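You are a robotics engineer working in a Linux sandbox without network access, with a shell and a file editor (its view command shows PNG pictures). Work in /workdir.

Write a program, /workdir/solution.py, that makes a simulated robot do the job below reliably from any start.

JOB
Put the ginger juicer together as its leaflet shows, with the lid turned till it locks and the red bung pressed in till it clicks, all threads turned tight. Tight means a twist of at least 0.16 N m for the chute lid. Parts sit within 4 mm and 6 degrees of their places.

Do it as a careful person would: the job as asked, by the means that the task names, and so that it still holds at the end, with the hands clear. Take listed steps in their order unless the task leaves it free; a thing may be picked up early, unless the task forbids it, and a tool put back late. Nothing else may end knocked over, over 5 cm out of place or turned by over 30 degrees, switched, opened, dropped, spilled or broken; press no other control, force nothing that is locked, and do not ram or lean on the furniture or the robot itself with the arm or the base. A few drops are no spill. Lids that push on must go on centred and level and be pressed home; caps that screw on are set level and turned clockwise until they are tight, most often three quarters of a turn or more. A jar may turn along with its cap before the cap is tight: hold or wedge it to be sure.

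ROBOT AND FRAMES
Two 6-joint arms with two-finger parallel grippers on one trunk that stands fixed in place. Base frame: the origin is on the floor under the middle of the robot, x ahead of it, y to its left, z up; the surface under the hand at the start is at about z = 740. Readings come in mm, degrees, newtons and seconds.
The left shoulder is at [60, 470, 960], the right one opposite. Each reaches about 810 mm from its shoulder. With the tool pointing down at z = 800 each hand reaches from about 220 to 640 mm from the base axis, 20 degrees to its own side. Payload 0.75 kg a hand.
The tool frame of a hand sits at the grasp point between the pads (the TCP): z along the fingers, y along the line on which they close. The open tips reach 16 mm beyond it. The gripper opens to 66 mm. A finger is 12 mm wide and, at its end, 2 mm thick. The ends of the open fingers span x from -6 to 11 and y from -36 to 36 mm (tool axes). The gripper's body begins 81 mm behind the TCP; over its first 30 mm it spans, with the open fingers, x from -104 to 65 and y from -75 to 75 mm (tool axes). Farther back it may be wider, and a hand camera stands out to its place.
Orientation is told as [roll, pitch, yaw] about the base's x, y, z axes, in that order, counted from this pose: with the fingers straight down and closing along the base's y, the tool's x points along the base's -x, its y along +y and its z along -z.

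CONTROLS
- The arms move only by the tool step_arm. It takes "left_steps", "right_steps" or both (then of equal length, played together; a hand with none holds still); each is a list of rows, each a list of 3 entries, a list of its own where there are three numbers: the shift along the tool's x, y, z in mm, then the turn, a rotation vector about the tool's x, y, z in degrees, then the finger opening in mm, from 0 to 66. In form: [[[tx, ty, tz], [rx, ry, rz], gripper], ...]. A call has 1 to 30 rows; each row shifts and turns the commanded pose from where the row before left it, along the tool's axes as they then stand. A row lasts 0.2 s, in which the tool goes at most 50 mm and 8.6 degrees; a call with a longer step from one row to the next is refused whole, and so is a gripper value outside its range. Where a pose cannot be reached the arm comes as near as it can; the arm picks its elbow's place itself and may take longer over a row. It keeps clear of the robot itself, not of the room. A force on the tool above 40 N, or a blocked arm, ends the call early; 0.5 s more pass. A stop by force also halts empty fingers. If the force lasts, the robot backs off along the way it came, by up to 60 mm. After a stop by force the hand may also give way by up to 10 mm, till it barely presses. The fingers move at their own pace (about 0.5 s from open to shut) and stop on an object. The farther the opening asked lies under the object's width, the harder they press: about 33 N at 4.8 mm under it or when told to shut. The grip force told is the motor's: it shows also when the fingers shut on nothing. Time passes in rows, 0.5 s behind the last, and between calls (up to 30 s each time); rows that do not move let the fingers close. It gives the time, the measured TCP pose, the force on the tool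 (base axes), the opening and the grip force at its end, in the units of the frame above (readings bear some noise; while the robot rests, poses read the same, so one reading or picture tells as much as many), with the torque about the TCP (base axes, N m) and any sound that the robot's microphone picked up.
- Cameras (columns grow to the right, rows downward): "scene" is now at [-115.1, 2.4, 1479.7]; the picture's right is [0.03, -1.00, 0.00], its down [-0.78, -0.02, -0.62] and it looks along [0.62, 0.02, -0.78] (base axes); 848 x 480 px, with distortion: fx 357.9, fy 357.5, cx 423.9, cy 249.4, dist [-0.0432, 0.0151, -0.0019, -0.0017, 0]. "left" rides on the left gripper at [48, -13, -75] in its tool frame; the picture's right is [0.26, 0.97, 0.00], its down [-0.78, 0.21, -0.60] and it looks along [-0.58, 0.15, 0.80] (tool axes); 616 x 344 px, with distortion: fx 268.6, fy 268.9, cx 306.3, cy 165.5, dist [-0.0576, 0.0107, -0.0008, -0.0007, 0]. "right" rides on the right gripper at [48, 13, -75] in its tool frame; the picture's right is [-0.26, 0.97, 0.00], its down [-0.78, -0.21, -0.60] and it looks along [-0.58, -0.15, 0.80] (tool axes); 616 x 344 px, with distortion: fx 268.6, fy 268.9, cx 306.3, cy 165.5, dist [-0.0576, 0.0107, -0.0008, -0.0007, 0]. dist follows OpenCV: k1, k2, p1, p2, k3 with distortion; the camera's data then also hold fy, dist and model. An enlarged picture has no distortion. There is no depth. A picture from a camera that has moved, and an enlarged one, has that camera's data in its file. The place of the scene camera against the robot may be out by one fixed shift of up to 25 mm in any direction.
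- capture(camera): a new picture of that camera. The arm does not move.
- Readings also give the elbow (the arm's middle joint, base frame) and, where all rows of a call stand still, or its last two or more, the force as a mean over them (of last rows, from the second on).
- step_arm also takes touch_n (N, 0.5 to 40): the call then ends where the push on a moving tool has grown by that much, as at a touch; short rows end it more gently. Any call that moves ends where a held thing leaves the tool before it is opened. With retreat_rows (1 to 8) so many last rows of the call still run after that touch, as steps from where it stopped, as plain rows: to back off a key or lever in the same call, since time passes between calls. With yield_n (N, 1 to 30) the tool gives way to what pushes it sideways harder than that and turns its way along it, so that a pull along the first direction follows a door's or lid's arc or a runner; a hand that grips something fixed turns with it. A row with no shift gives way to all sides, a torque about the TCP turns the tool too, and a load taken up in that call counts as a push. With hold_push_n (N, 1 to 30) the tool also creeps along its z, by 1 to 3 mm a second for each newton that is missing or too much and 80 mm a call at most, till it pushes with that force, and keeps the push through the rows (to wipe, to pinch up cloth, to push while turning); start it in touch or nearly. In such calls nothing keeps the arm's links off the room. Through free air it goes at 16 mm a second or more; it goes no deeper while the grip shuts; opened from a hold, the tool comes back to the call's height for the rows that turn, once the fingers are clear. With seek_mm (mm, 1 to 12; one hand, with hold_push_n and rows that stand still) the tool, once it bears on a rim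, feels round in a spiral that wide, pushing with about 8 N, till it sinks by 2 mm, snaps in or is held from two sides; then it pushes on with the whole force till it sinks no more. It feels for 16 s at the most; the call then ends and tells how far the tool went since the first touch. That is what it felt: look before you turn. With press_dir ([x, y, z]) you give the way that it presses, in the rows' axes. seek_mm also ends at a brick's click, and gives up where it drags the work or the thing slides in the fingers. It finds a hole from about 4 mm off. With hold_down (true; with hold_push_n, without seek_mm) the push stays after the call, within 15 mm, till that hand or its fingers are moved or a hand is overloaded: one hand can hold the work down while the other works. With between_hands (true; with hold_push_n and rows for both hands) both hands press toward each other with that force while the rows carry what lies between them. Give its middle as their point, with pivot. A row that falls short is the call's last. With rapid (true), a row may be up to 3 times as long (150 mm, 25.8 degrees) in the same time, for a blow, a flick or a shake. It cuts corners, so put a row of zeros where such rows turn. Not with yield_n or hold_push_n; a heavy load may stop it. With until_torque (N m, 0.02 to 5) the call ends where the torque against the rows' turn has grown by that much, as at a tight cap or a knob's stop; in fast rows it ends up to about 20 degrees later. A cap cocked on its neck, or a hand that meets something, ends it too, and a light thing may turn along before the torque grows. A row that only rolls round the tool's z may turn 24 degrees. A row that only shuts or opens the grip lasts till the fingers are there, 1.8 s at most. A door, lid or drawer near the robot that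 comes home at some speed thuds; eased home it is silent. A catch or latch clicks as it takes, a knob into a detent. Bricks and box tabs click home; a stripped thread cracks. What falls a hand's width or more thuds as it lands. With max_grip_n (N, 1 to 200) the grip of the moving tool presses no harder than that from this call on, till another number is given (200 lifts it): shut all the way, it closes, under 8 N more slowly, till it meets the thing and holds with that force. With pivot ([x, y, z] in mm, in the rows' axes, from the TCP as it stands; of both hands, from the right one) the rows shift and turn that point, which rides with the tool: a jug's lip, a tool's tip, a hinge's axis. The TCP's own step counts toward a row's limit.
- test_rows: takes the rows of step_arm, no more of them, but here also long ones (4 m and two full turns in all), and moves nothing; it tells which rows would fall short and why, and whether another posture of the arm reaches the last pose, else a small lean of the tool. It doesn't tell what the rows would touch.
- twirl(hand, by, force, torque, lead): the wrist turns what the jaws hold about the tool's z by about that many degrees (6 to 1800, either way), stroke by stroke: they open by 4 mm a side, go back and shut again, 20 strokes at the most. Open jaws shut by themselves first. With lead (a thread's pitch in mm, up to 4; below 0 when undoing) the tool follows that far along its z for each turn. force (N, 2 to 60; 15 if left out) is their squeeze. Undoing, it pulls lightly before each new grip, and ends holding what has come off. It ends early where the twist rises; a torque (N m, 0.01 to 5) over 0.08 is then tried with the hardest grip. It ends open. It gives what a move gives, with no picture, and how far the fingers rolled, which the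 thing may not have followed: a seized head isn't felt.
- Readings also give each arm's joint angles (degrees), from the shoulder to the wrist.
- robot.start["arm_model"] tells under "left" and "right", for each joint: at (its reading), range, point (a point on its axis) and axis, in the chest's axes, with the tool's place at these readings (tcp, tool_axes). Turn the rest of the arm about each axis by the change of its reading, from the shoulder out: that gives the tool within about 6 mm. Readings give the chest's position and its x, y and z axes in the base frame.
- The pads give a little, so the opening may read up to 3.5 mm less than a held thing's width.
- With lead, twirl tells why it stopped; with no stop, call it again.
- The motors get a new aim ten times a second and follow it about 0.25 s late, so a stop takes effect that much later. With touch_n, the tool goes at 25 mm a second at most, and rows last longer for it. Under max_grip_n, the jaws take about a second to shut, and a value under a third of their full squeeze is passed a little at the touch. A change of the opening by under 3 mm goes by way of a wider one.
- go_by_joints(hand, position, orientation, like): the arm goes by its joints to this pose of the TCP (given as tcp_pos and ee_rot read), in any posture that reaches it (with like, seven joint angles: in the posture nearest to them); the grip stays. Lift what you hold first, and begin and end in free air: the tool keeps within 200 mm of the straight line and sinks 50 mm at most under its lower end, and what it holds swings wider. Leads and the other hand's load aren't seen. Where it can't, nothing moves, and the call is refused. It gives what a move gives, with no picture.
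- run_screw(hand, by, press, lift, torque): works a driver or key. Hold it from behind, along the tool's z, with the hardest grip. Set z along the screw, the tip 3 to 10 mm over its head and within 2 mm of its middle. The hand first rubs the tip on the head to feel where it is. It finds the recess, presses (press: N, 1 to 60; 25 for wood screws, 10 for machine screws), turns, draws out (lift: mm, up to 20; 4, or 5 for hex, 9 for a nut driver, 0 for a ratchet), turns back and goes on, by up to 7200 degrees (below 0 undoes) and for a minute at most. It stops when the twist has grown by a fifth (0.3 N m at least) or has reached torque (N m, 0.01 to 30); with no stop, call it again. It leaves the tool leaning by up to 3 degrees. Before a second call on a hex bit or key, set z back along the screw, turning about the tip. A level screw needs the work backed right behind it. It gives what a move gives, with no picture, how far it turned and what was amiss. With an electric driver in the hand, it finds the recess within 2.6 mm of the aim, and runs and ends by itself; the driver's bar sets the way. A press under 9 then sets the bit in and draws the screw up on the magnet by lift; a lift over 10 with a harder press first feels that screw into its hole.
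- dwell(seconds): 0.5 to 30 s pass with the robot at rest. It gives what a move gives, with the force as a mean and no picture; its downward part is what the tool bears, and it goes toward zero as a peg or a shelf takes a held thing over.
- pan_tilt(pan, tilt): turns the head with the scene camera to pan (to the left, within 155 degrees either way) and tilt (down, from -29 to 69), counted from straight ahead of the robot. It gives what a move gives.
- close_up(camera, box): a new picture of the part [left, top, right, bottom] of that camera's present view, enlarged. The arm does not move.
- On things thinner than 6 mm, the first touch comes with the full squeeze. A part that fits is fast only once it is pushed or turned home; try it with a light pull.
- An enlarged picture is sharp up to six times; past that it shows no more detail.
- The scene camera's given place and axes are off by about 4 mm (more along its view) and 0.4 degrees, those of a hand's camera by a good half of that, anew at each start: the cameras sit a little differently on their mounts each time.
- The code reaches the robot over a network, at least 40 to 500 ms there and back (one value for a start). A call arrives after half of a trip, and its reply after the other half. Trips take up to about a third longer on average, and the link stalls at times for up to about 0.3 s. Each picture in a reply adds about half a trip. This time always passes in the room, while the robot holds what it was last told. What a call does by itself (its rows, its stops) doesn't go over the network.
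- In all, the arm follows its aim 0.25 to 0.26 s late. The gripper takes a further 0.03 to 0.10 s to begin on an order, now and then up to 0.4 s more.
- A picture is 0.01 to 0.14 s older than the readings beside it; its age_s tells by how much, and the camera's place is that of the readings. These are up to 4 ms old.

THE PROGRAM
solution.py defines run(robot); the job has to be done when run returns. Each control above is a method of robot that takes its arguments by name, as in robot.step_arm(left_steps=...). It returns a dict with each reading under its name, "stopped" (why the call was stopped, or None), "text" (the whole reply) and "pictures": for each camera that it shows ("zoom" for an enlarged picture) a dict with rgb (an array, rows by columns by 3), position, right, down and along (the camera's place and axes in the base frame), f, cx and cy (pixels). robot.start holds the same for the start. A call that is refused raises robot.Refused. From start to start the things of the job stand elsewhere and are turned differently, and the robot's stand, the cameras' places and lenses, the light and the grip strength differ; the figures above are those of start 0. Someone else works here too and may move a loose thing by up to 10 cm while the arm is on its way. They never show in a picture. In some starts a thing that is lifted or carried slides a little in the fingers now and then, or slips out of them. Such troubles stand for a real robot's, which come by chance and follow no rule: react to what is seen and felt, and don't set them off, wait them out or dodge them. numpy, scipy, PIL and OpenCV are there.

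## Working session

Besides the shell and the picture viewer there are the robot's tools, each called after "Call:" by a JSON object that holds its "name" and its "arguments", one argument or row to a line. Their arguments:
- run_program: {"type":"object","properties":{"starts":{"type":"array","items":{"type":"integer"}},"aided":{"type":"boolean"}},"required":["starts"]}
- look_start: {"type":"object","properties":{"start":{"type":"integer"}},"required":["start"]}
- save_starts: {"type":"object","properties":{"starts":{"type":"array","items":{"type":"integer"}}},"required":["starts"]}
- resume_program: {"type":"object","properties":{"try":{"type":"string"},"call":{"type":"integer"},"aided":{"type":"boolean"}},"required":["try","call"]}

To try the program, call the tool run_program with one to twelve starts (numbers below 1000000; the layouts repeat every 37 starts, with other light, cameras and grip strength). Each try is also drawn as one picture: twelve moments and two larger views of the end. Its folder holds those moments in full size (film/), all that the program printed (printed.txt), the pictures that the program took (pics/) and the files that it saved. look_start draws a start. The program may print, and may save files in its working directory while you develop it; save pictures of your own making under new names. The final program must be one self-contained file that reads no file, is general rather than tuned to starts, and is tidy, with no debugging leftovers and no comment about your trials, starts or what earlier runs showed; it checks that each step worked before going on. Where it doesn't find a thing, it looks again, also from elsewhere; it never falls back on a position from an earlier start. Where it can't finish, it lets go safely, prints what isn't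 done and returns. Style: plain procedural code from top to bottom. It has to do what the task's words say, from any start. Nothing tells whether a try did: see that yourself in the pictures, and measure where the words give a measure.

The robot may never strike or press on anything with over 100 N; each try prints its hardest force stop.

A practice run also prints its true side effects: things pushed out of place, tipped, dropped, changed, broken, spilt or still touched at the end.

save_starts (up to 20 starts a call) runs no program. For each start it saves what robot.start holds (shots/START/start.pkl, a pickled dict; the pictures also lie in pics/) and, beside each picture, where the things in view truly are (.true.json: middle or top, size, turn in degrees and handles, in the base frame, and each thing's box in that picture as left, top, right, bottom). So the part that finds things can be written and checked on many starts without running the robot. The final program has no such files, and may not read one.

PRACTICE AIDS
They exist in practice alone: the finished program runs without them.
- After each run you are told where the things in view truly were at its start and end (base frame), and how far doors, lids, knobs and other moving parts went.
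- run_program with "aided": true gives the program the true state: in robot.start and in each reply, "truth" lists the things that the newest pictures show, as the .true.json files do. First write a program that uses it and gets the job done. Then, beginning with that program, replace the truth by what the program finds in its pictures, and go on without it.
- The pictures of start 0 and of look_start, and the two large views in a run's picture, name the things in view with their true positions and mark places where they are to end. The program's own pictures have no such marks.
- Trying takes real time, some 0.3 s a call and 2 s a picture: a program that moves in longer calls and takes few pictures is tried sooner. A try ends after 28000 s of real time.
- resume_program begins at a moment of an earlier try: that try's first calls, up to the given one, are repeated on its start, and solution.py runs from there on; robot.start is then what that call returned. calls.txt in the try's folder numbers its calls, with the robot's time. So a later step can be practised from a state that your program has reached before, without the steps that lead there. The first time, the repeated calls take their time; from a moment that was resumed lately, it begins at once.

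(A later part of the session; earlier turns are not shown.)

Call:
{"name": "run_program", "arguments": {
  "starts": [1121,1122,1123,1124,1125,1126,1127,1128,1129,1130]
}}

```text
start 1121: the program ran to its end; ended at 832 s after 430 calls; force stops 0; side effects: none; picture: runs/055_start1121/film.png
truly, at the start (base frame, mm): juicer base middle [587.0, 72.0, 816.0], turned 106.0 degrees; juice cup middle [559.0, -155.0, 788.0], turned -68.0 degrees; froth sieve middle [328.0, -173.0, 764.0], turned -126.0 degrees; pulp cup middle [346.0, 76.0, 788.0], turned -18.0 degrees; juicing bowl middle [585.0, 346.0, 783.0], turned -90.0 degrees; wiper cage middle [438.0, 492.0, 771.0], turned -33.0 degrees; strainer screen middle [353.0, 271.0, 779.0], turned 32.0 degrees; juicer auger middle [453.0, 361.0, 780.0], turned -161.0 degrees; feed hopper middle [337.0, -48.0, 768.0], turned -156.0 degrees; ginger pusher middle [435.0, -248.0, 791.0], turned 93.0 degrees; spout bung middle [365.0, -245.0, 769.0], turned -90.0 degrees; chute lid middle [580.0, -337.0, 773.0], turned -128.0 degrees; bung holder middle [365.0, -245.0, 759.0], turned -90.0 degrees; juicer prep board middle [480.0, 80.0, 746.0], turned -90.0 degrees
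truly, at the end (base frame, mm): juicer base middle [587.0, 72.0, 816.0], turned 106.0 degrees; juice cup middle [617.0, -22.0, 798.0], turned -88.0 degrees; froth sieve middle [616.0, -22.0, 832.0], turned 74.0 degrees; pulp cup middle [561.0, 168.0, 798.0], turned 84.0 degrees; juicing bowl middle [579.0, 69.0, 883.0], turned 105.0 degrees; wiper cage middle [588.0, 72.0, 882.0], turned -138.0 degrees; strainer screen middle [589.0, 72.0, 884.0], turned 105.0 degrees; feed hopper middle [588.0, 71.0, 957.0], turned -74.0 degrees; ginger pusher middle [588.0, 70.0, 956.0], turned 138.0 degrees; spout bung middle [608.0, -2.0, 889.0], turned -17.0 degrees; chute lid middle [588.0, 72.0, 931.0], turned -107.0 degrees
The juicer is put together.

start 1122: the program ran to its end; ended at 1259 s after 705 calls; force stops 0; side effects: none; picture: runs/055_start1122/film.png
truly, at the start (base frame, mm): juicer base middle [538.0, -20.0, 816.0], turned -89.0 degrees; juice cup middle [394.0, -97.0, 788.0], turned -134.0 degrees; froth sieve middle [466.0, -434.0, 752.0], turned 151.0 degrees; pulp cup middle [673.0, -220.0, 782.0], turned -17.0 degrees; juicing bowl middle [594.0, 254.0, 783.0], turned -5.0 degrees; wiper cage middle [447.0, 395.0, 771.0], turned 39.0 degrees; strainer screen middle [317.0, 157.0, 779.0], turned -44.0 degrees; juicer auger middle [340.0, 317.0, 780.0], turned -149.0 degrees; feed hopper middle [416.0, 17.0, 768.0], turned 64.0 degrees; ginger pusher middle [373.0, -216.0, 791.0], turned -145.0 degrees; spout bung middle [363.0, -347.0, 769.0], turned -89.0 degrees; chute lid middle [578.0, -335.0, 778.0], turned -89.0 degrees; bung holder middle [363.0, -347.0, 759.0], turned -89.0 degrees; juicer prep board middle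 [475.0, -21.0, 746.0], turned -89.0 degrees
truly, at the end (base frame, mm): juicer base middle [538.0, -20.0, 816.0], turned -90.0 degrees; juice cup middle [535.0, 79.0, 798.0], turned -114.0 degrees; froth sieve middle [536.0, 78.0, 832.0], turned -45.0 degrees; pulp cup middle [536.0, -120.0, 798.0], turned 49.0 degrees; juicing bowl middle [544.0, -19.0, 883.0], turned -89.0 degrees; wiper cage middle [534.0, -19.0, 882.0], turned -81.0 degrees; strainer screen middle [535.0, -19.0, 884.0], turned -73.0 degrees; juicer auger middle [535.0, -21.0, 885.0], turned 92.0 degrees; feed hopper middle [535.0, -19.0, 957.0], turned 109.0 degrees; ginger pusher middle [535.0, -20.0, 956.0], turned -39.0 degrees; spout bung middle [534.0, 57.0, 889.0], turned 77.0 degrees; chute lid middle [535.0, -20.0, 931.0], turned 153.0 degrees; bung holder middle [363.0, -347.0, 759.0], turned -89.0 degrees
Stepping back: the bowl is not where it was
Stepping back: the bowl is not where it was
Stepping back: the bowl is not where it was
Stepping back: the bowl is not where it was
Stepping back: the bowl is not where it was
Stepping back: the bowl is not where it was
Stepping back: the bowl is not where it was
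Stepping back: the bowl is not where it was
Stepping back: the bowl is not where it was
Stepping back: the bowl is not where it was
Stepping back: the bowl is not where it was
The juicer is put together.

start 1123: the program ran to its end; ended at 976 s after 525 calls; force stops 0; side effects: none; picture: runs/055_start1123/film.png
truly, at the start (base frame, mm): juicer base middle [543.0, 154.0, 816.0], turned -91.0 degrees; juice cup middle [667.0, 106.0, 783.0], turned 79.0 degrees; froth sieve middle [325.0, -82.0, 764.0], turned -170.0 degrees; pulp cup middle [455.0, -188.0, 788.0], turned -23.0 degrees; juicing bowl middle [519.0, 494.0, 783.0], turned 32.0 degrees; wiper cage middle [411.0, 336.0, 777.0], turned 176.0 degrees; strainer screen middle [408.0, 202.0, 779.0], turned 158.0 degrees; juicer auger middle [340.0, 525.0, 780.0], turned 64.0 degrees; feed hopper middle [377.0, 103.0, 768.0], turned -111.0 degrees; ginger pusher middle [431.0, 24.0, 791.0], turned -158.0 degrees; spout bung middle [360.0, -168.0, 769.0], turned -91.0 degrees; chute lid middle [581.0, -133.0, 778.0], turned -154.0 degrees; bung holder middle [360.0, -168.0, 759.0], turned -91.0 degrees; juicer prep board middle [481.0, 155.0, 746.0], turned -91.0 degrees
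truly, at the end (base frame, mm): juicer base middle [547.0, 258.0, 816.0], turned -95.0 degrees; juice cup middle [552.0, 358.0, 798.0], turned 38.0 degrees; froth sieve middle [552.0, 359.0, 832.0], turned -130.0 degrees; pulp cup middle [537.0, 159.0, 798.0], turned 162.0 degrees; juicing bowl middle [554.0, 260.0, 883.0], turned -95.0 degrees; wiper cage middle [544.0, 260.0, 882.0], turned -148.0 degrees; strainer screen middle [544.0, 260.0, 884.0], turned 170.0 degrees; feed hopper middle [545.0, 260.0, 957.0], turned -61.0 degrees; ginger pusher middle [544.0, 260.0, 956.0], turned -122.0 degrees; spout bung middle [551.0, 337.0, 889.0], turned -55.0 degrees; chute lid middle [544.0, 260.0, 931.0], turned 71.0 degrees
Stepping back: a move was stopped: stopped in row 10 (left hand): the held thing left the tool; the commanded pose is now the measured one
The juicer is put together.

start 1124: the program ran to its end; ended at 637 s after 377 calls; force stops 0; side effects: none; picture: runs/055_start1124/film.png
truly, at the start (base frame, mm): juicer base middle [448.0, 26.0, 816.0], turned -16.0 degrees; juice cup middle [536.0, -194.0, 788.0], turned -94.0 degrees; froth sieve middle [318.0, -189.0, 764.0], turned 70.0 degrees; pulp cup middle [324.0, -277.0, 788.0], turned -166.0 degrees; juicing bowl middle [536.0, 239.0, 783.0], turned -91.0 degrees; wiper cage middle [397.0, 332.0, 777.0], turned 104.0 degrees; strainer screen middle [395.0, 176.0, 779.0], turned -91.0 degrees; juicer auger middle [304.0, 353.0, 780.0], turned 106.0 degrees; feed hopper middle [373.0, -437.0, 756.0], turned 160.0 degrees; ginger pusher middle [581.0, -125.0, 791.0], turned -179.0 degrees; spout bung middle [304.0, -347.0, 769.0], turned -91.0 degrees; chute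 lid middle [536.0, -430.0, 774.0], turned 95.0 degrees; juicer prep board middle [426.0, -25.0, 746.0], turned -91.0 degrees; bung holder middle [304.0, -347.0, 759.0], turned -91.0 degrees
truly, at the end (base frame, mm): juicer base middle [448.0, 26.0, 816.0], turned -16.0 degrees; juice cup middle [352.0, 52.0, 798.0], turned -90.0 degrees; froth sieve middle [353.0, 52.0, 832.0], turned 159.0 degrees; pulp cup middle [542.0, -3.0, 798.0], turned 133.0 degrees; juicing bowl middle [448.0, 35.0, 883.0], turned -16.0 degrees; wiper cage middle [446.0, 25.0, 882.0], turned 36.0 degrees; strainer screen middle [447.0, 25.0, 884.0], turned -81.0 degrees; feed hopper middle [447.0, 25.0, 957.0], turned 114.0 degrees; ginger pusher middle [447.0, 25.0, 956.0], turned -171.0 degrees; spout bung middle [373.0, 47.0, 889.0], turned -1.0 degrees; chute lid middle [447.0, 25.0, 931.0], turned 22.0 degrees; bung holder middle [304.0, -347.0, 759.0], turned -91.0 degrees
The juicer is put together.

start 1125: the program ran to its end; ended at 709 s after 416 calls; force stops 0; side effects: none; picture: runs/055_start1125/film.png
truly, at the start (base frame, mm): juicer base middle [554.0, 6.0, 816.0], turned 100.0 degrees; juice cup middle [592.0, -192.0, 788.0], turned -130.0 degrees; froth sieve middle [550.0, -434.0, 752.0], turned 10.0 degrees; pulp cup middle [472.0, -223.0, 788.0], turned -136.0 degrees; juicing bowl middle [634.0, 293.0, 783.0], turned -162.0 degrees; wiper cage middle [356.0, 82.0, 777.0], turned 141.0 degrees; strainer screen middle [323.0, 381.0, 774.0], turned -97.0 degrees; juicer auger middle [322.0, 260.0, 780.0], turned -62.0 degrees; feed hopper middle [387.0, -48.0, 768.0], turned -150.0 degrees; ginger pusher middle [319.0, -176.0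, 791.0], turned 179.0 degrees; spout bung middle [365.0, -345.0, 769.0], turned -90.0 degrees; chute lid middle [580.0, -335.0, 778.0], turned -90.0 degrees; bung holder middle [365.0, -345.0, 759.0], turned -90.0 degrees; juicer prep board middle [480.0, -20.0, 746.0], turned -90.0 degrees
truly, at the end (base frame, mm): juicer base middle [554.0, 6.0, 816.0], turned 100.0 degrees; juice cup middle [573.0, -92.0, 798.0], turned -110.0 degrees; froth sieve middle [572.0, -91.0, 832.0], turned -26.0 degrees; pulp cup middle [540.0, 104.0, 798.0], turned -96.0 degrees; juicing bowl middle [547.0, 3.0, 883.0], turned 99.0 degrees; wiper cage middle [556.0, 6.0, 882.0], turned 136.0 degrees; strainer screen middle [556.0, 5.0, 884.0], turned 119.0 degrees; feed hopper middle [556.0, 6.0, 957.0], turned -90.0 degrees; ginger pusher middle [555.0, 5.0, 956.0], turned -76.0 degrees; spout bung middle [568.0, -70.0, 889.0], turned -167.0 degrees; chute lid middle [556.0, 6.0, 931.0], turned 39.0 degrees; bung holder middle [365.0, -345.0, 759.0], turned -90.0 degrees
The juicer is put together.

start 1126: the program ran to its end; ended at 788 s after 482 calls; force stops 0; side effects: none; picture: runs/055_start1126/film.png
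truly, at the start (base frame, mm): juicer base middle [537.0, -22.0, 816.0], turned -89.0 degrees; juice cup middle [588.0, -224.0, 788.0], turned -89.0 degrees; froth sieve middle [453.0, -351.0, 764.0], turned 156.0 degrees; pulp cup middle [665.0, -110.0, 783.0], turned -144.0 degrees; juicing bowl middle [608.0, 308.0, 783.0], turned -61.0 degrees; wiper cage middle [432.0, 372.0, 774.0], turned -75.0 degrees; strainer screen middle [324.0, 94.0, 779.0], turned -38.0 degrees; juicer auger middle [423.0, 63.0, 780.0], turned -75.0 degrees; feed hopper middle [411.0, -66.0, 768.0], turned 170.0 degrees; ginger pusher middle [506.0, -254.0, 791.0], turned 171.0 degrees; spout bung middle [366.0, -350.0, 769.0], turned -89.0 degrees; chute lid middle [589.0, -413.0, 776.0], turned -22.0 degrees; juicer prep board middle [474.0, -23.0, 746.0], turned -89.0 degrees; bung holder middle [366.0, -350.0, 759.0], turned -89.0 degrees
truly, at the end (base frame, mm): juicer base middle [537.0, -22.0, 816.0], turned -89.0 degrees; juice cup middle [533.0, 76.0, 798.0], turned -39.0 degrees; froth sieve middle [533.0, 76.0, 832.0], turned -159.0 degrees; pulp cup middle [537.0, -121.0, 798.0], turned -84.0 degrees; juicing bowl middle [542.0, -21.0, 883.0], turned -89.0 degrees; wiper cage middle [532.0, -21.0, 882.0], turned 142.0 degrees; strainer screen middle [533.0, -22.0, 884.0], turned -65.0 degrees; juicer auger middle [534.0, -22.0, 885.0], turned -87.0 degrees; feed hopper middle [533.0, -22.0, 957.0], turned -125.0 degrees; ginger pusher middle [534.0, -22.0, 956.0], turned 97.0 degrees; spout bung middle [531.0, 55.0, 889.0], turned 172.0 degrees; chute lid middle [533.0, -22.0, 931.0], turned -86.0 degrees; bung holder middle [364.0, -351.0, 759.0], turned -89.0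 degrees
Stepping back: the cage is not where it was
The juicer is put together.

start 1127: the program ran to its end; ended at 763 s after 452 calls; force stops 0; side effects: none; picture: runs/055_start1127/film.png
truly, at the start (base frame, mm): juicer base middle [480.0, 73.0, 816.0], turned -177.0 degrees; juice cup middle [458.0, -91.0, 788.0], turned 46.0 degrees; froth sieve middle [284.0, -77.0, 764.0], turned -140.0 degrees; pulp cup middle [417.0, -252.0, 788.0], turned -87.0 degrees; juicing bowl middle [558.0, 285.0, 783.0], turned -106.0 degrees; wiper cage middle [394.0, 433.0, 773.0], turned -171.0 degrees; strainer screen middle [419.0, 233.0, 779.0], turned 28.0 degrees; juicer auger middle [325.0, 288.0, 780.0], turned -111.0 degrees; feed hopper middle [595.0, -122.0, 768.0], turned 27.0 degrees; ginger pusher middle [350.0, -390.0, 779.0], turned -127.0 degrees; spout bung middle [315.0, -295.0, 769.0], turned -90.0 degrees; chute lid middle [529.0, -312.0, 778.0], turned -52.0 degrees; bung holder middle [315.0, -295.0, 759.0], turned -90.0 degrees; juicer prep board middle [430.0, 30.0, 746.0], turned -90.0 degrees
truly, at the end (base frame, mm): juicer base middle [480.0, 73.0, 816.0], turned -177.0 degrees; pulp cup middle [381.0, 71.0, 798.0], turned 19.0 degrees; juicing bowl middle [481.0, 67.0, 883.0], turned -176.0 degrees; wiper cage middle [478.0, 77.0, 882.0], turned 87.0 degrees; strainer screen middle [479.0, 76.0, 884.0], turned 40.0 degrees; feed hopper middle [479.0, 76.0, 957.0], turned 79.0 degrees; ginger pusher middle [478.0, 77.0, 956.0], turned 26.0 degrees; chute lid middle [479.0, 76.0, 931.0], turned -120.0 degrees; bung holder middle [314.0, -295.0, 759.0], turned -90.0 degrees
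Stepping back: the juice cup is not where it was
Stepping back: the bowl is not in the hand
The juicer is put together.

start 1128: the program ran to its end; ended at 873 s after 495 calls; force stops 0; side effects: none; picture: runs/055_start1128/film.png
truly, at the start (base frame, mm): juicer base middle [567.0, 78.0, 816.0], turned -120.0 degrees; juice cup middle [623.0, -137.0, 788.0], turned 29.0 degrees; froth sieve middle [389.0, -97.0, 764.0], turned -37.0 degrees; pulp cup middle [542.0, -151.0, 788.0], turned -90.0 degrees; juicing bowl middle [635.0, 379.0, 783.0], turned 94.0 degrees; wiper cage middle [476.0, 473.0, 774.0], turned -77.0 degrees; strainer screen middle [462.0, 302.0, 779.0], turned 101.0 degrees; juicer auger middle [399.0, 122.0, 780.0], turned 63.0 degrees; feed hopper middle [367.0, 248.0, 768.0], turned 80.0 degrees; ginger pusher middle [473.0, -329.0, 779.0], turned -41.0 degrees; spout bung middle [422.0, -247.0, 769.0], turned -90.0 degrees; chute lid middle [622.0, -313.0, 776.0], turned 84.0 degrees; bung holder middle [422.0, -247.0, 759.0], turned -90.0 degrees; juicer prep board middle [535.0, 79.0, 746.0], turned -90.0 degrees
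truly, at the end (base frame, mm): juicer base middle [567.0, 78.0, 816.0], turned -120.0 degrees; juice cup middle [615.0, 164.0, 798.0], turned 39.0 degrees; froth sieve middle [615.0, 164.0, 832.0], turned -31.0 degrees; pulp cup middle [516.0, -6.0, 798.0], turned -75.0 degrees; juicing bowl middle [573.0, 77.0, 883.0], turned -120.0 degrees; wiper cage middle [564.0, 82.0, 882.0], turned -166.0 degrees; strainer screen middle [565.0, 81.0, 884.0], turned 161.0 degrees; feed hopper middle [564.0, 80.0, 957.0], turned -15.0 degrees; ginger pusher middle [564.0, 81.0, 956.0], turned -135.0 degrees; spout bung middle [602.0, 147.0, 889.0], turned 54.0 degrees; chute lid middle [564.0, 81.0, 931.0], turned 0.0 degrees
The juicer is put together.

start 1129: the program ran to its end; ended at 662 s after 394 calls; force stops 0; side effects: none; picture: runs/055_start1129/film.png
truly, at the start (base frame, mm): juicer base middle [493.0, 130.0, 816.0], turned -90.0 degrees; juice cup middle [623.0, 193.0, 782.0], turned -38.0 degrees; froth sieve middle [420.0, -95.0, 764.0], turned -120.0 degrees; pulp cup middle [272.0, 30.0, 788.0], turned -125.0 degrees; juicing bowl middle [535.0, 396.0, 783.0], turned -90.0 degrees; wiper cage middle [357.0, 317.0, 777.0], turned 83.0 degrees; strainer screen middle [319.0, 179.0, 779.0], turned -96.0 degrees; juicer auger middle [312.0, 480.0, 780.0], turned 8.0 degrees; feed hopper middle [376.0, 71.0, 768.0], turned -60.0 degrees; ginger pusher middle [466.0, -294.0, 779.0], turned -92.0 degrees; spout bung middle [315.0, -195.0, 769.0], turned -90.0 degrees; chute lid middle [532.0, -77.0, 778.0], turned -93.0 degrees; bung holder middle [315.0, -195.0, 759.0], turned -90.0 degrees; juicer prep board middle [430.0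, 130.0, 746.0], turned -90.0 degrees
truly, at the end (base frame, mm): juicer base middle [493.0, 130.0, 816.0], turned -90.0 degrees; juice cup middle [490.0, 229.0, 798.0], turned -127.0 degrees; froth sieve middle [490.0, 229.0, 832.0], turned -105.0 degrees; pulp cup middle [490.0, 31.0, 798.0], turned 134.0 degrees; juicing bowl middle [500.0, 132.0, 883.0], turned -91.0 degrees; wiper cage middle [490.0, 132.0, 882.0], turned 132.0 degrees; strainer screen middle [490.0, 131.0, 884.0], turned -122.0 degrees; feed hopper middle [490.0, 130.0, 957.0], turned -65.0 degrees; ginger pusher middle [490.0, 129.0, 956.0], turned -108.0 degrees; spout bung middle [492.0, 208.0, 889.0], turned -130.0 degrees; chute lid middle [490.0, 131.0, 931.0], turned 116.0 degrees
The juicer is put together.

start 1130: the program ran to its end; ended at 870 s after 471 calls; force stops 0; side effects: none; picture: runs/055_start1130/film.png
truly, at the start (base frame, mm): juicer base middle [549.0, 54.0, 816.0], turned -104.0 degrees; juice cup middle [434.0, -321.0, 783.0], turned 150.0 degrees; froth sieve middle [383.0, -93.0, 764.0], turned 127.0 degrees; pulp cup middle [329.0, -334.0, 776.0], turned 102.0 degrees; juicing bowl middle [626.0, 412.0, 783.0], turned 80.0 degrees; wiper cage middle [349.0, 259.0, 777.0], turned -100.0 degrees; strainer screen middle [501.0, 403.0, 779.0], turned 175.0 degrees; juicer auger middle [328.0, 132.0, 780.0], turned 67.0 degrees; feed hopper middle [343.0, 6.0, 768.0], turned -31.0 degrees; ginger pusher middle [670.0, -132.0, 779.0], turned 12.0 degrees; spout bung middle [365.0, -245.0, 769.0], turned -90.0 degrees; chute lid middle [580.0, -235.0, 778.0], turned -90.0 degrees; bung holder middle [365.0, -245.0, 759.0],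 turned -90.0 degrees; juicer prep board middle [480.0, 80.0, 746.0], turned -90.0 degrees
truly, at the end (base frame, mm): juicer base middle [549.0, 54.0, 816.0], turned -104.0 degrees; juice cup middle [572.0, 150.0, 798.0], turned -84.0 degrees; froth sieve middle [572.0, 150.0, 832.0], turned 118.0 degrees; pulp cup middle [523.0, -41.0, 798.0], turned 52.0 degrees; juicing bowl middle [557.0, 55.0, 883.0], turned -105.0 degrees; wiper cage middle [548.0, 57.0, 882.0], turned -15.0 degrees; strainer screen middle [548.0, 57.0, 884.0], turned -139.0 degrees; juicer auger middle [547.0, 56.0, 885.0], turned -44.0 degrees; feed hopper middle [547.0, 56.0, 957.0], turned 31.0 degrees; ginger pusher middle [546.0, 57.0, 956.0], turned 13.0 degrees; spout bung middle [568.0, 131.0, 889.0], turned 22.0 degrees; chute lid middle [548.0, 57.0, 931.0], turned 45.0 degrees
Stepping back: a straight move is out of reach
The juicer is put together.
```

View /workdir/runs/055_start1127/film.png

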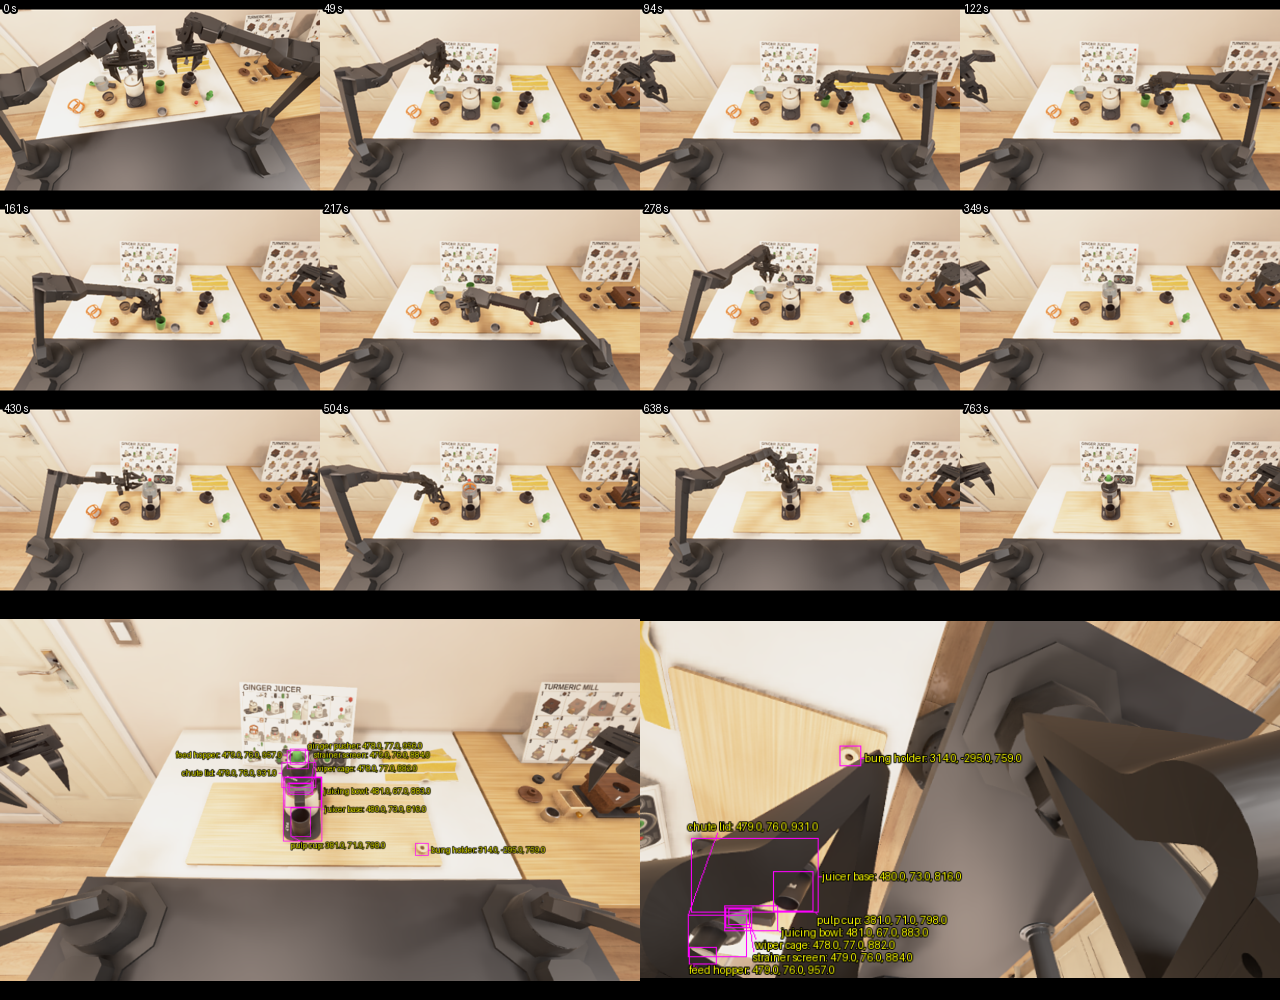

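View /workdir/runs/055_start1123/film.png

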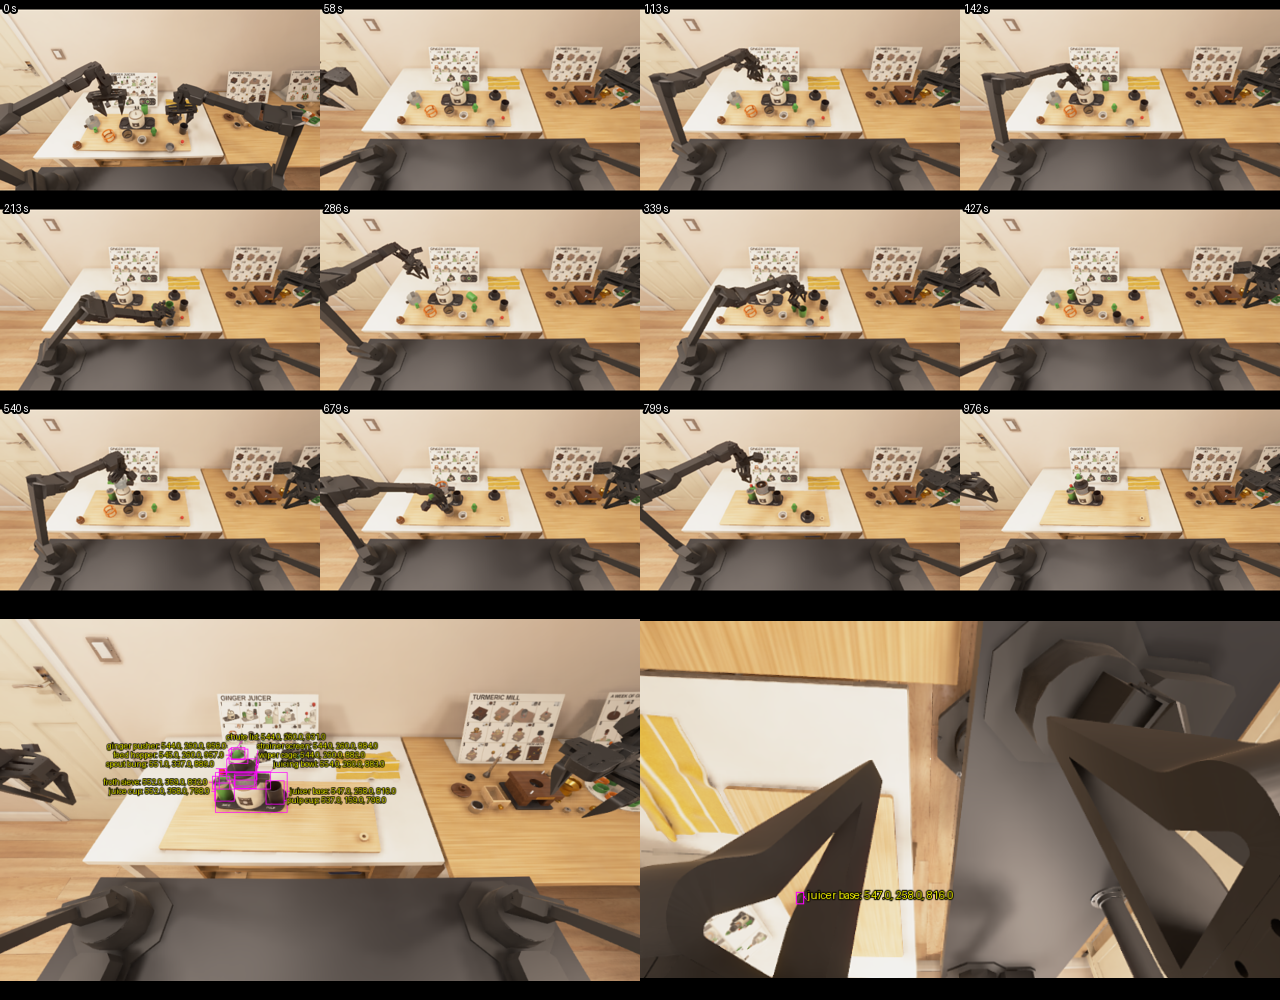

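View /workdir/runs/055_start1122/film.png

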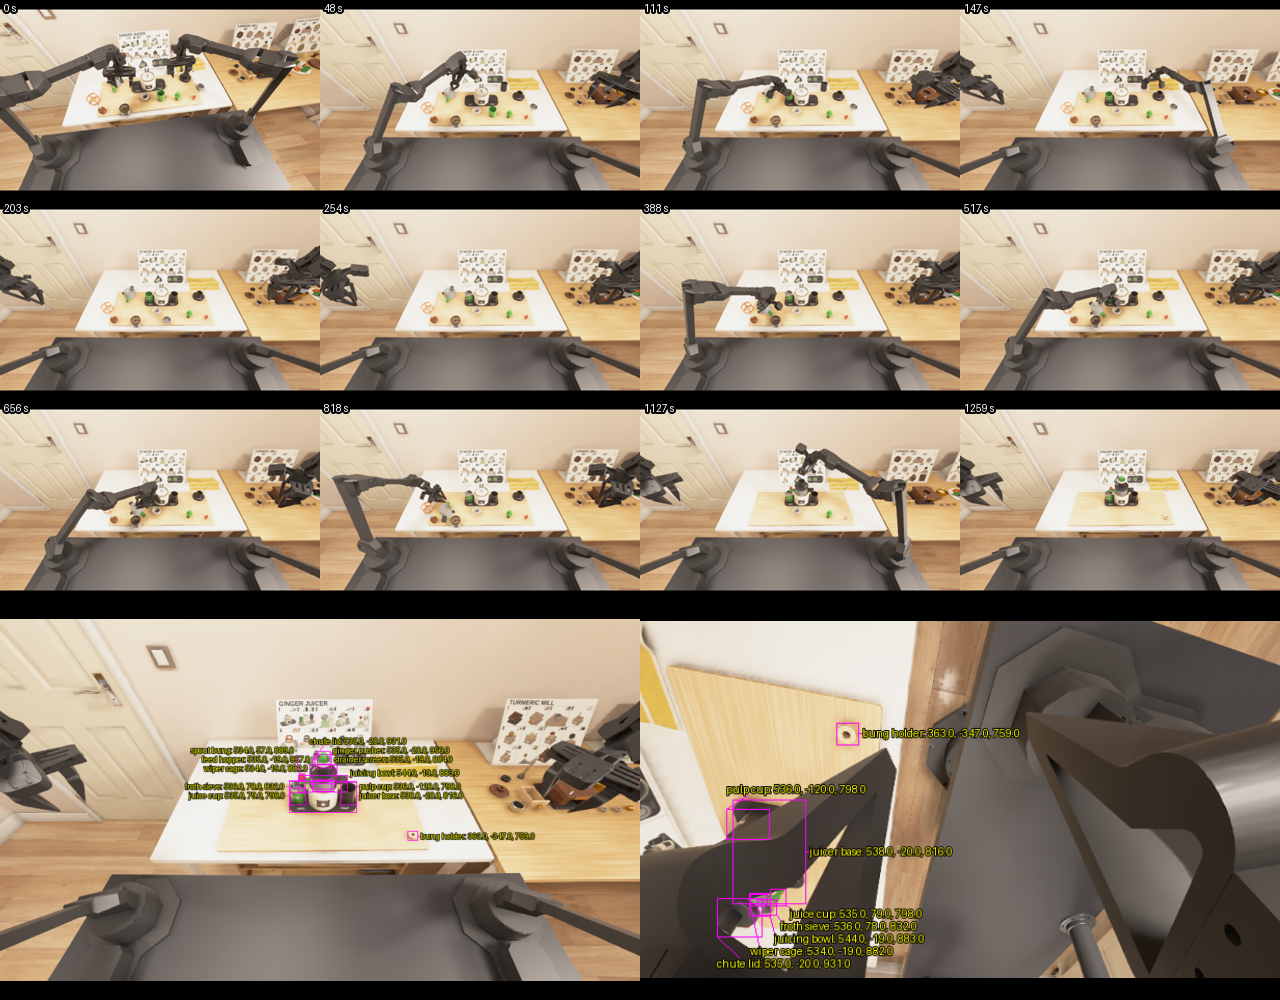

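View /workdir/runs/054_start1100/film.png

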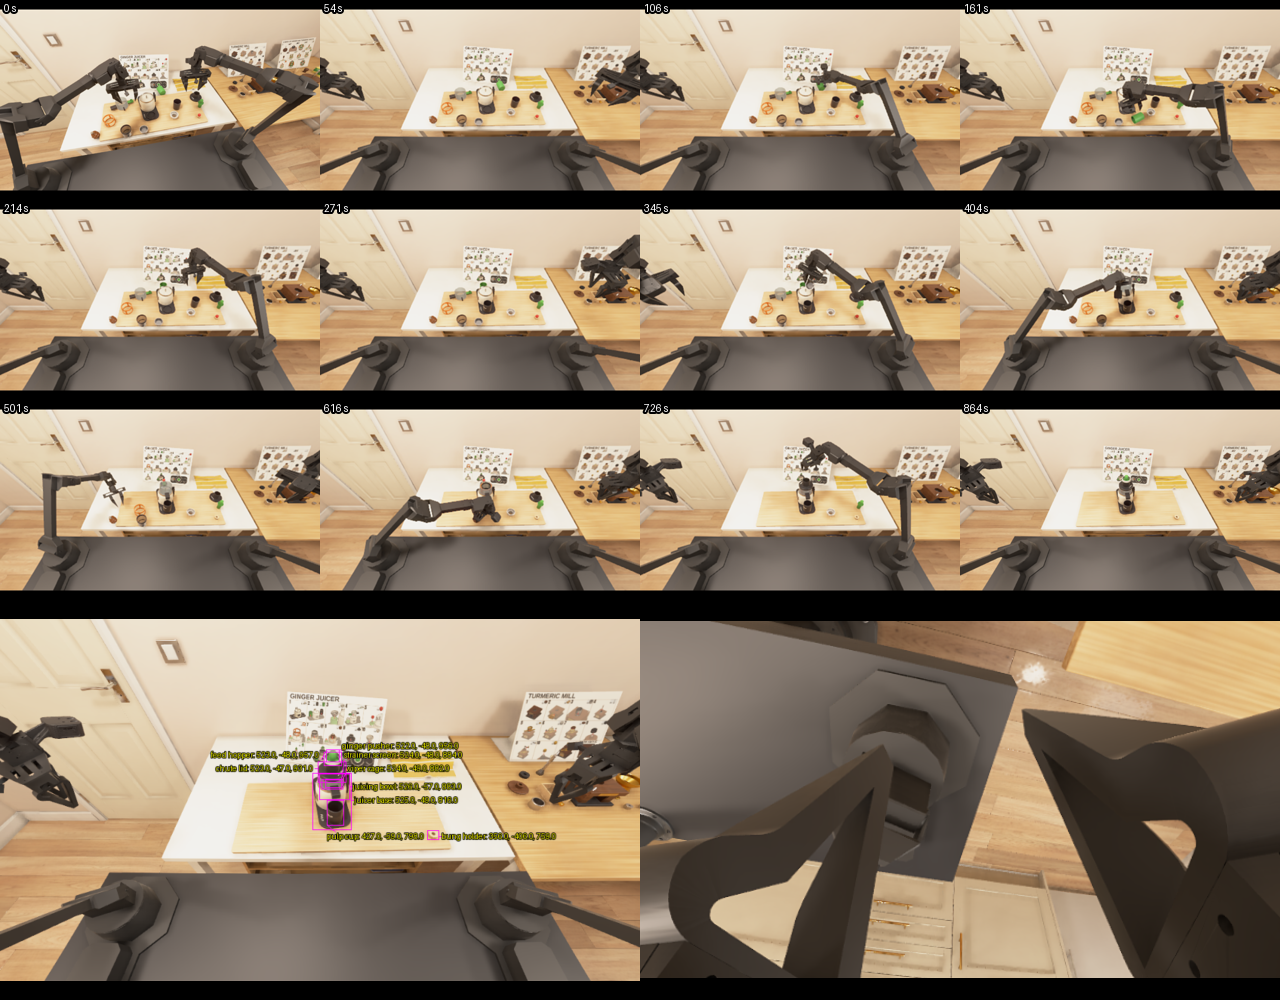

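```bash
cd /workdir/runs; ls 055_start1127 055_start1127/film; head -5 055_start1127/calls.txt | cut -c1-300; for d in 054_start* 055_start*; do echo "$d click=$(grep -ci click $d/calls.txt) thud=$(grep -ci thud $d/calls.txt) left=$(grep -ci 'left the tool' $d/calls.txt) torque=$(grep -ci 'until_torque' $d/calls.txt)"; done; for d in 054_start*; do echo "== $d"; sort $d/printed.txt | uniq -c | cut -c1-170; done
```

```text
055_start1127:
calls.txt
film
film.png
pics
printed.txt
solution.py

055_start1127/film:
00_0s.png
01_49s.png
02_94s.png
03_122s.png
04_161s.png
05_217s.png
06_278s.png
07_349s.png
08_430s.png
09_504s.png
10_638s.png
11_763s.png
1 5.8 s step_arm
2 10.5 s step_arm
3 11.7 s pan_tilt
4 11.7 s capture
5 11.8 s close_up
054_start1063 click=0 thud=0 left=0 torque=0
054_start1100 click=0 thud=0 left=0 torque=0
054_start1111 click=0 thud=0 left=0 torque=0
054_start1112 click=0 thud=0 left=0 torque=0
054_start1113 click=0 thud=0 left=0 torque=0
054_start1114 click=0 thud=0 left=0 torque=0
054_start1115 click=0 thud=0 left=0 torque=0
054_start1116 click=0 thud=0 left=0 torque=0
054_start1117 click=0 thud=0 left=0 torque=0
054_start1118 click=0 thud=0 left=0 torque=0
054_start1119 click=0 thud=0 left=0 torque=0
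054_start1120 click=0 thud=0 left=0 torque=0
055_start1121 click=0 thud=0 left=0 torque=0
055_start1122 click=0 thud=0 left=0 torque=0
055_start1123 click=0 thud=0 left=0 torque=0
055_start1124 click=0 thud=0 left=0 torque=0
055_start1125 click=0 thud=0 left=0 torque=0
055_start1126 click=0 thud=0 left=0 torque=0
055_start1127 click=0 thud=0 left=0 torque=0
055_start1128 click=0 thud=0 left=0 torque=0
055_start1129 click=0 thud=0 left=0 torque=0
055_start1130 click=0 thud=0 left=0 torque=0
== 054_start1063
      1 The juicer is put together.
== 054_start1100
      1 Stepping back: the cage is not where it was
      1 The juicer is put together.
== 054_start1111
      1 The juicer is put together.
== 054_start1112
      1 The juicer is put together.
== 054_start1113
      1 Stepping back: the sieve is not where it was
      1 The juicer is put together.
== 054_start1114
      1 The juicer is put together.
== 054_start1115
      1 Stepping back: the juicer is not where it was
      1 The juicer is put together.
== 054_start1116
      1 The juicer is put together.
== 054_start1117
      1 Not done: mount the juice cup, mount the pulp cup, mount the sieve, mount the bowl, mount the bung, fasten the bung, mount the cage, mount the strainer, mount the
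     19 Stepping back: no hand can take the juice cup to its place
      1 Stepping back: the juice cup is not where it was
== 054_start1118
      1 Stepping back: the lid is not where it was
      1 The juicer is put together.
== 054_start1119
      1 Not done: mount the juice cup, mount the pulp cup, mount the sieve, mount the bowl, mount the bung, fasten the bung, mount the cage, mount the strainer, mount the
      1 Stepping back: a move was stopped: stopped in row 10 (right hand): the held thing left the tool; the commanded pose is now the measured one
     19 Stepping back: no hand can take the juice cup to its place
== 054_start1120
      1 Stepping back: the hopper is not where it was
      1 Stepping back: there is no clear way
      1 The juicer is put together.
```

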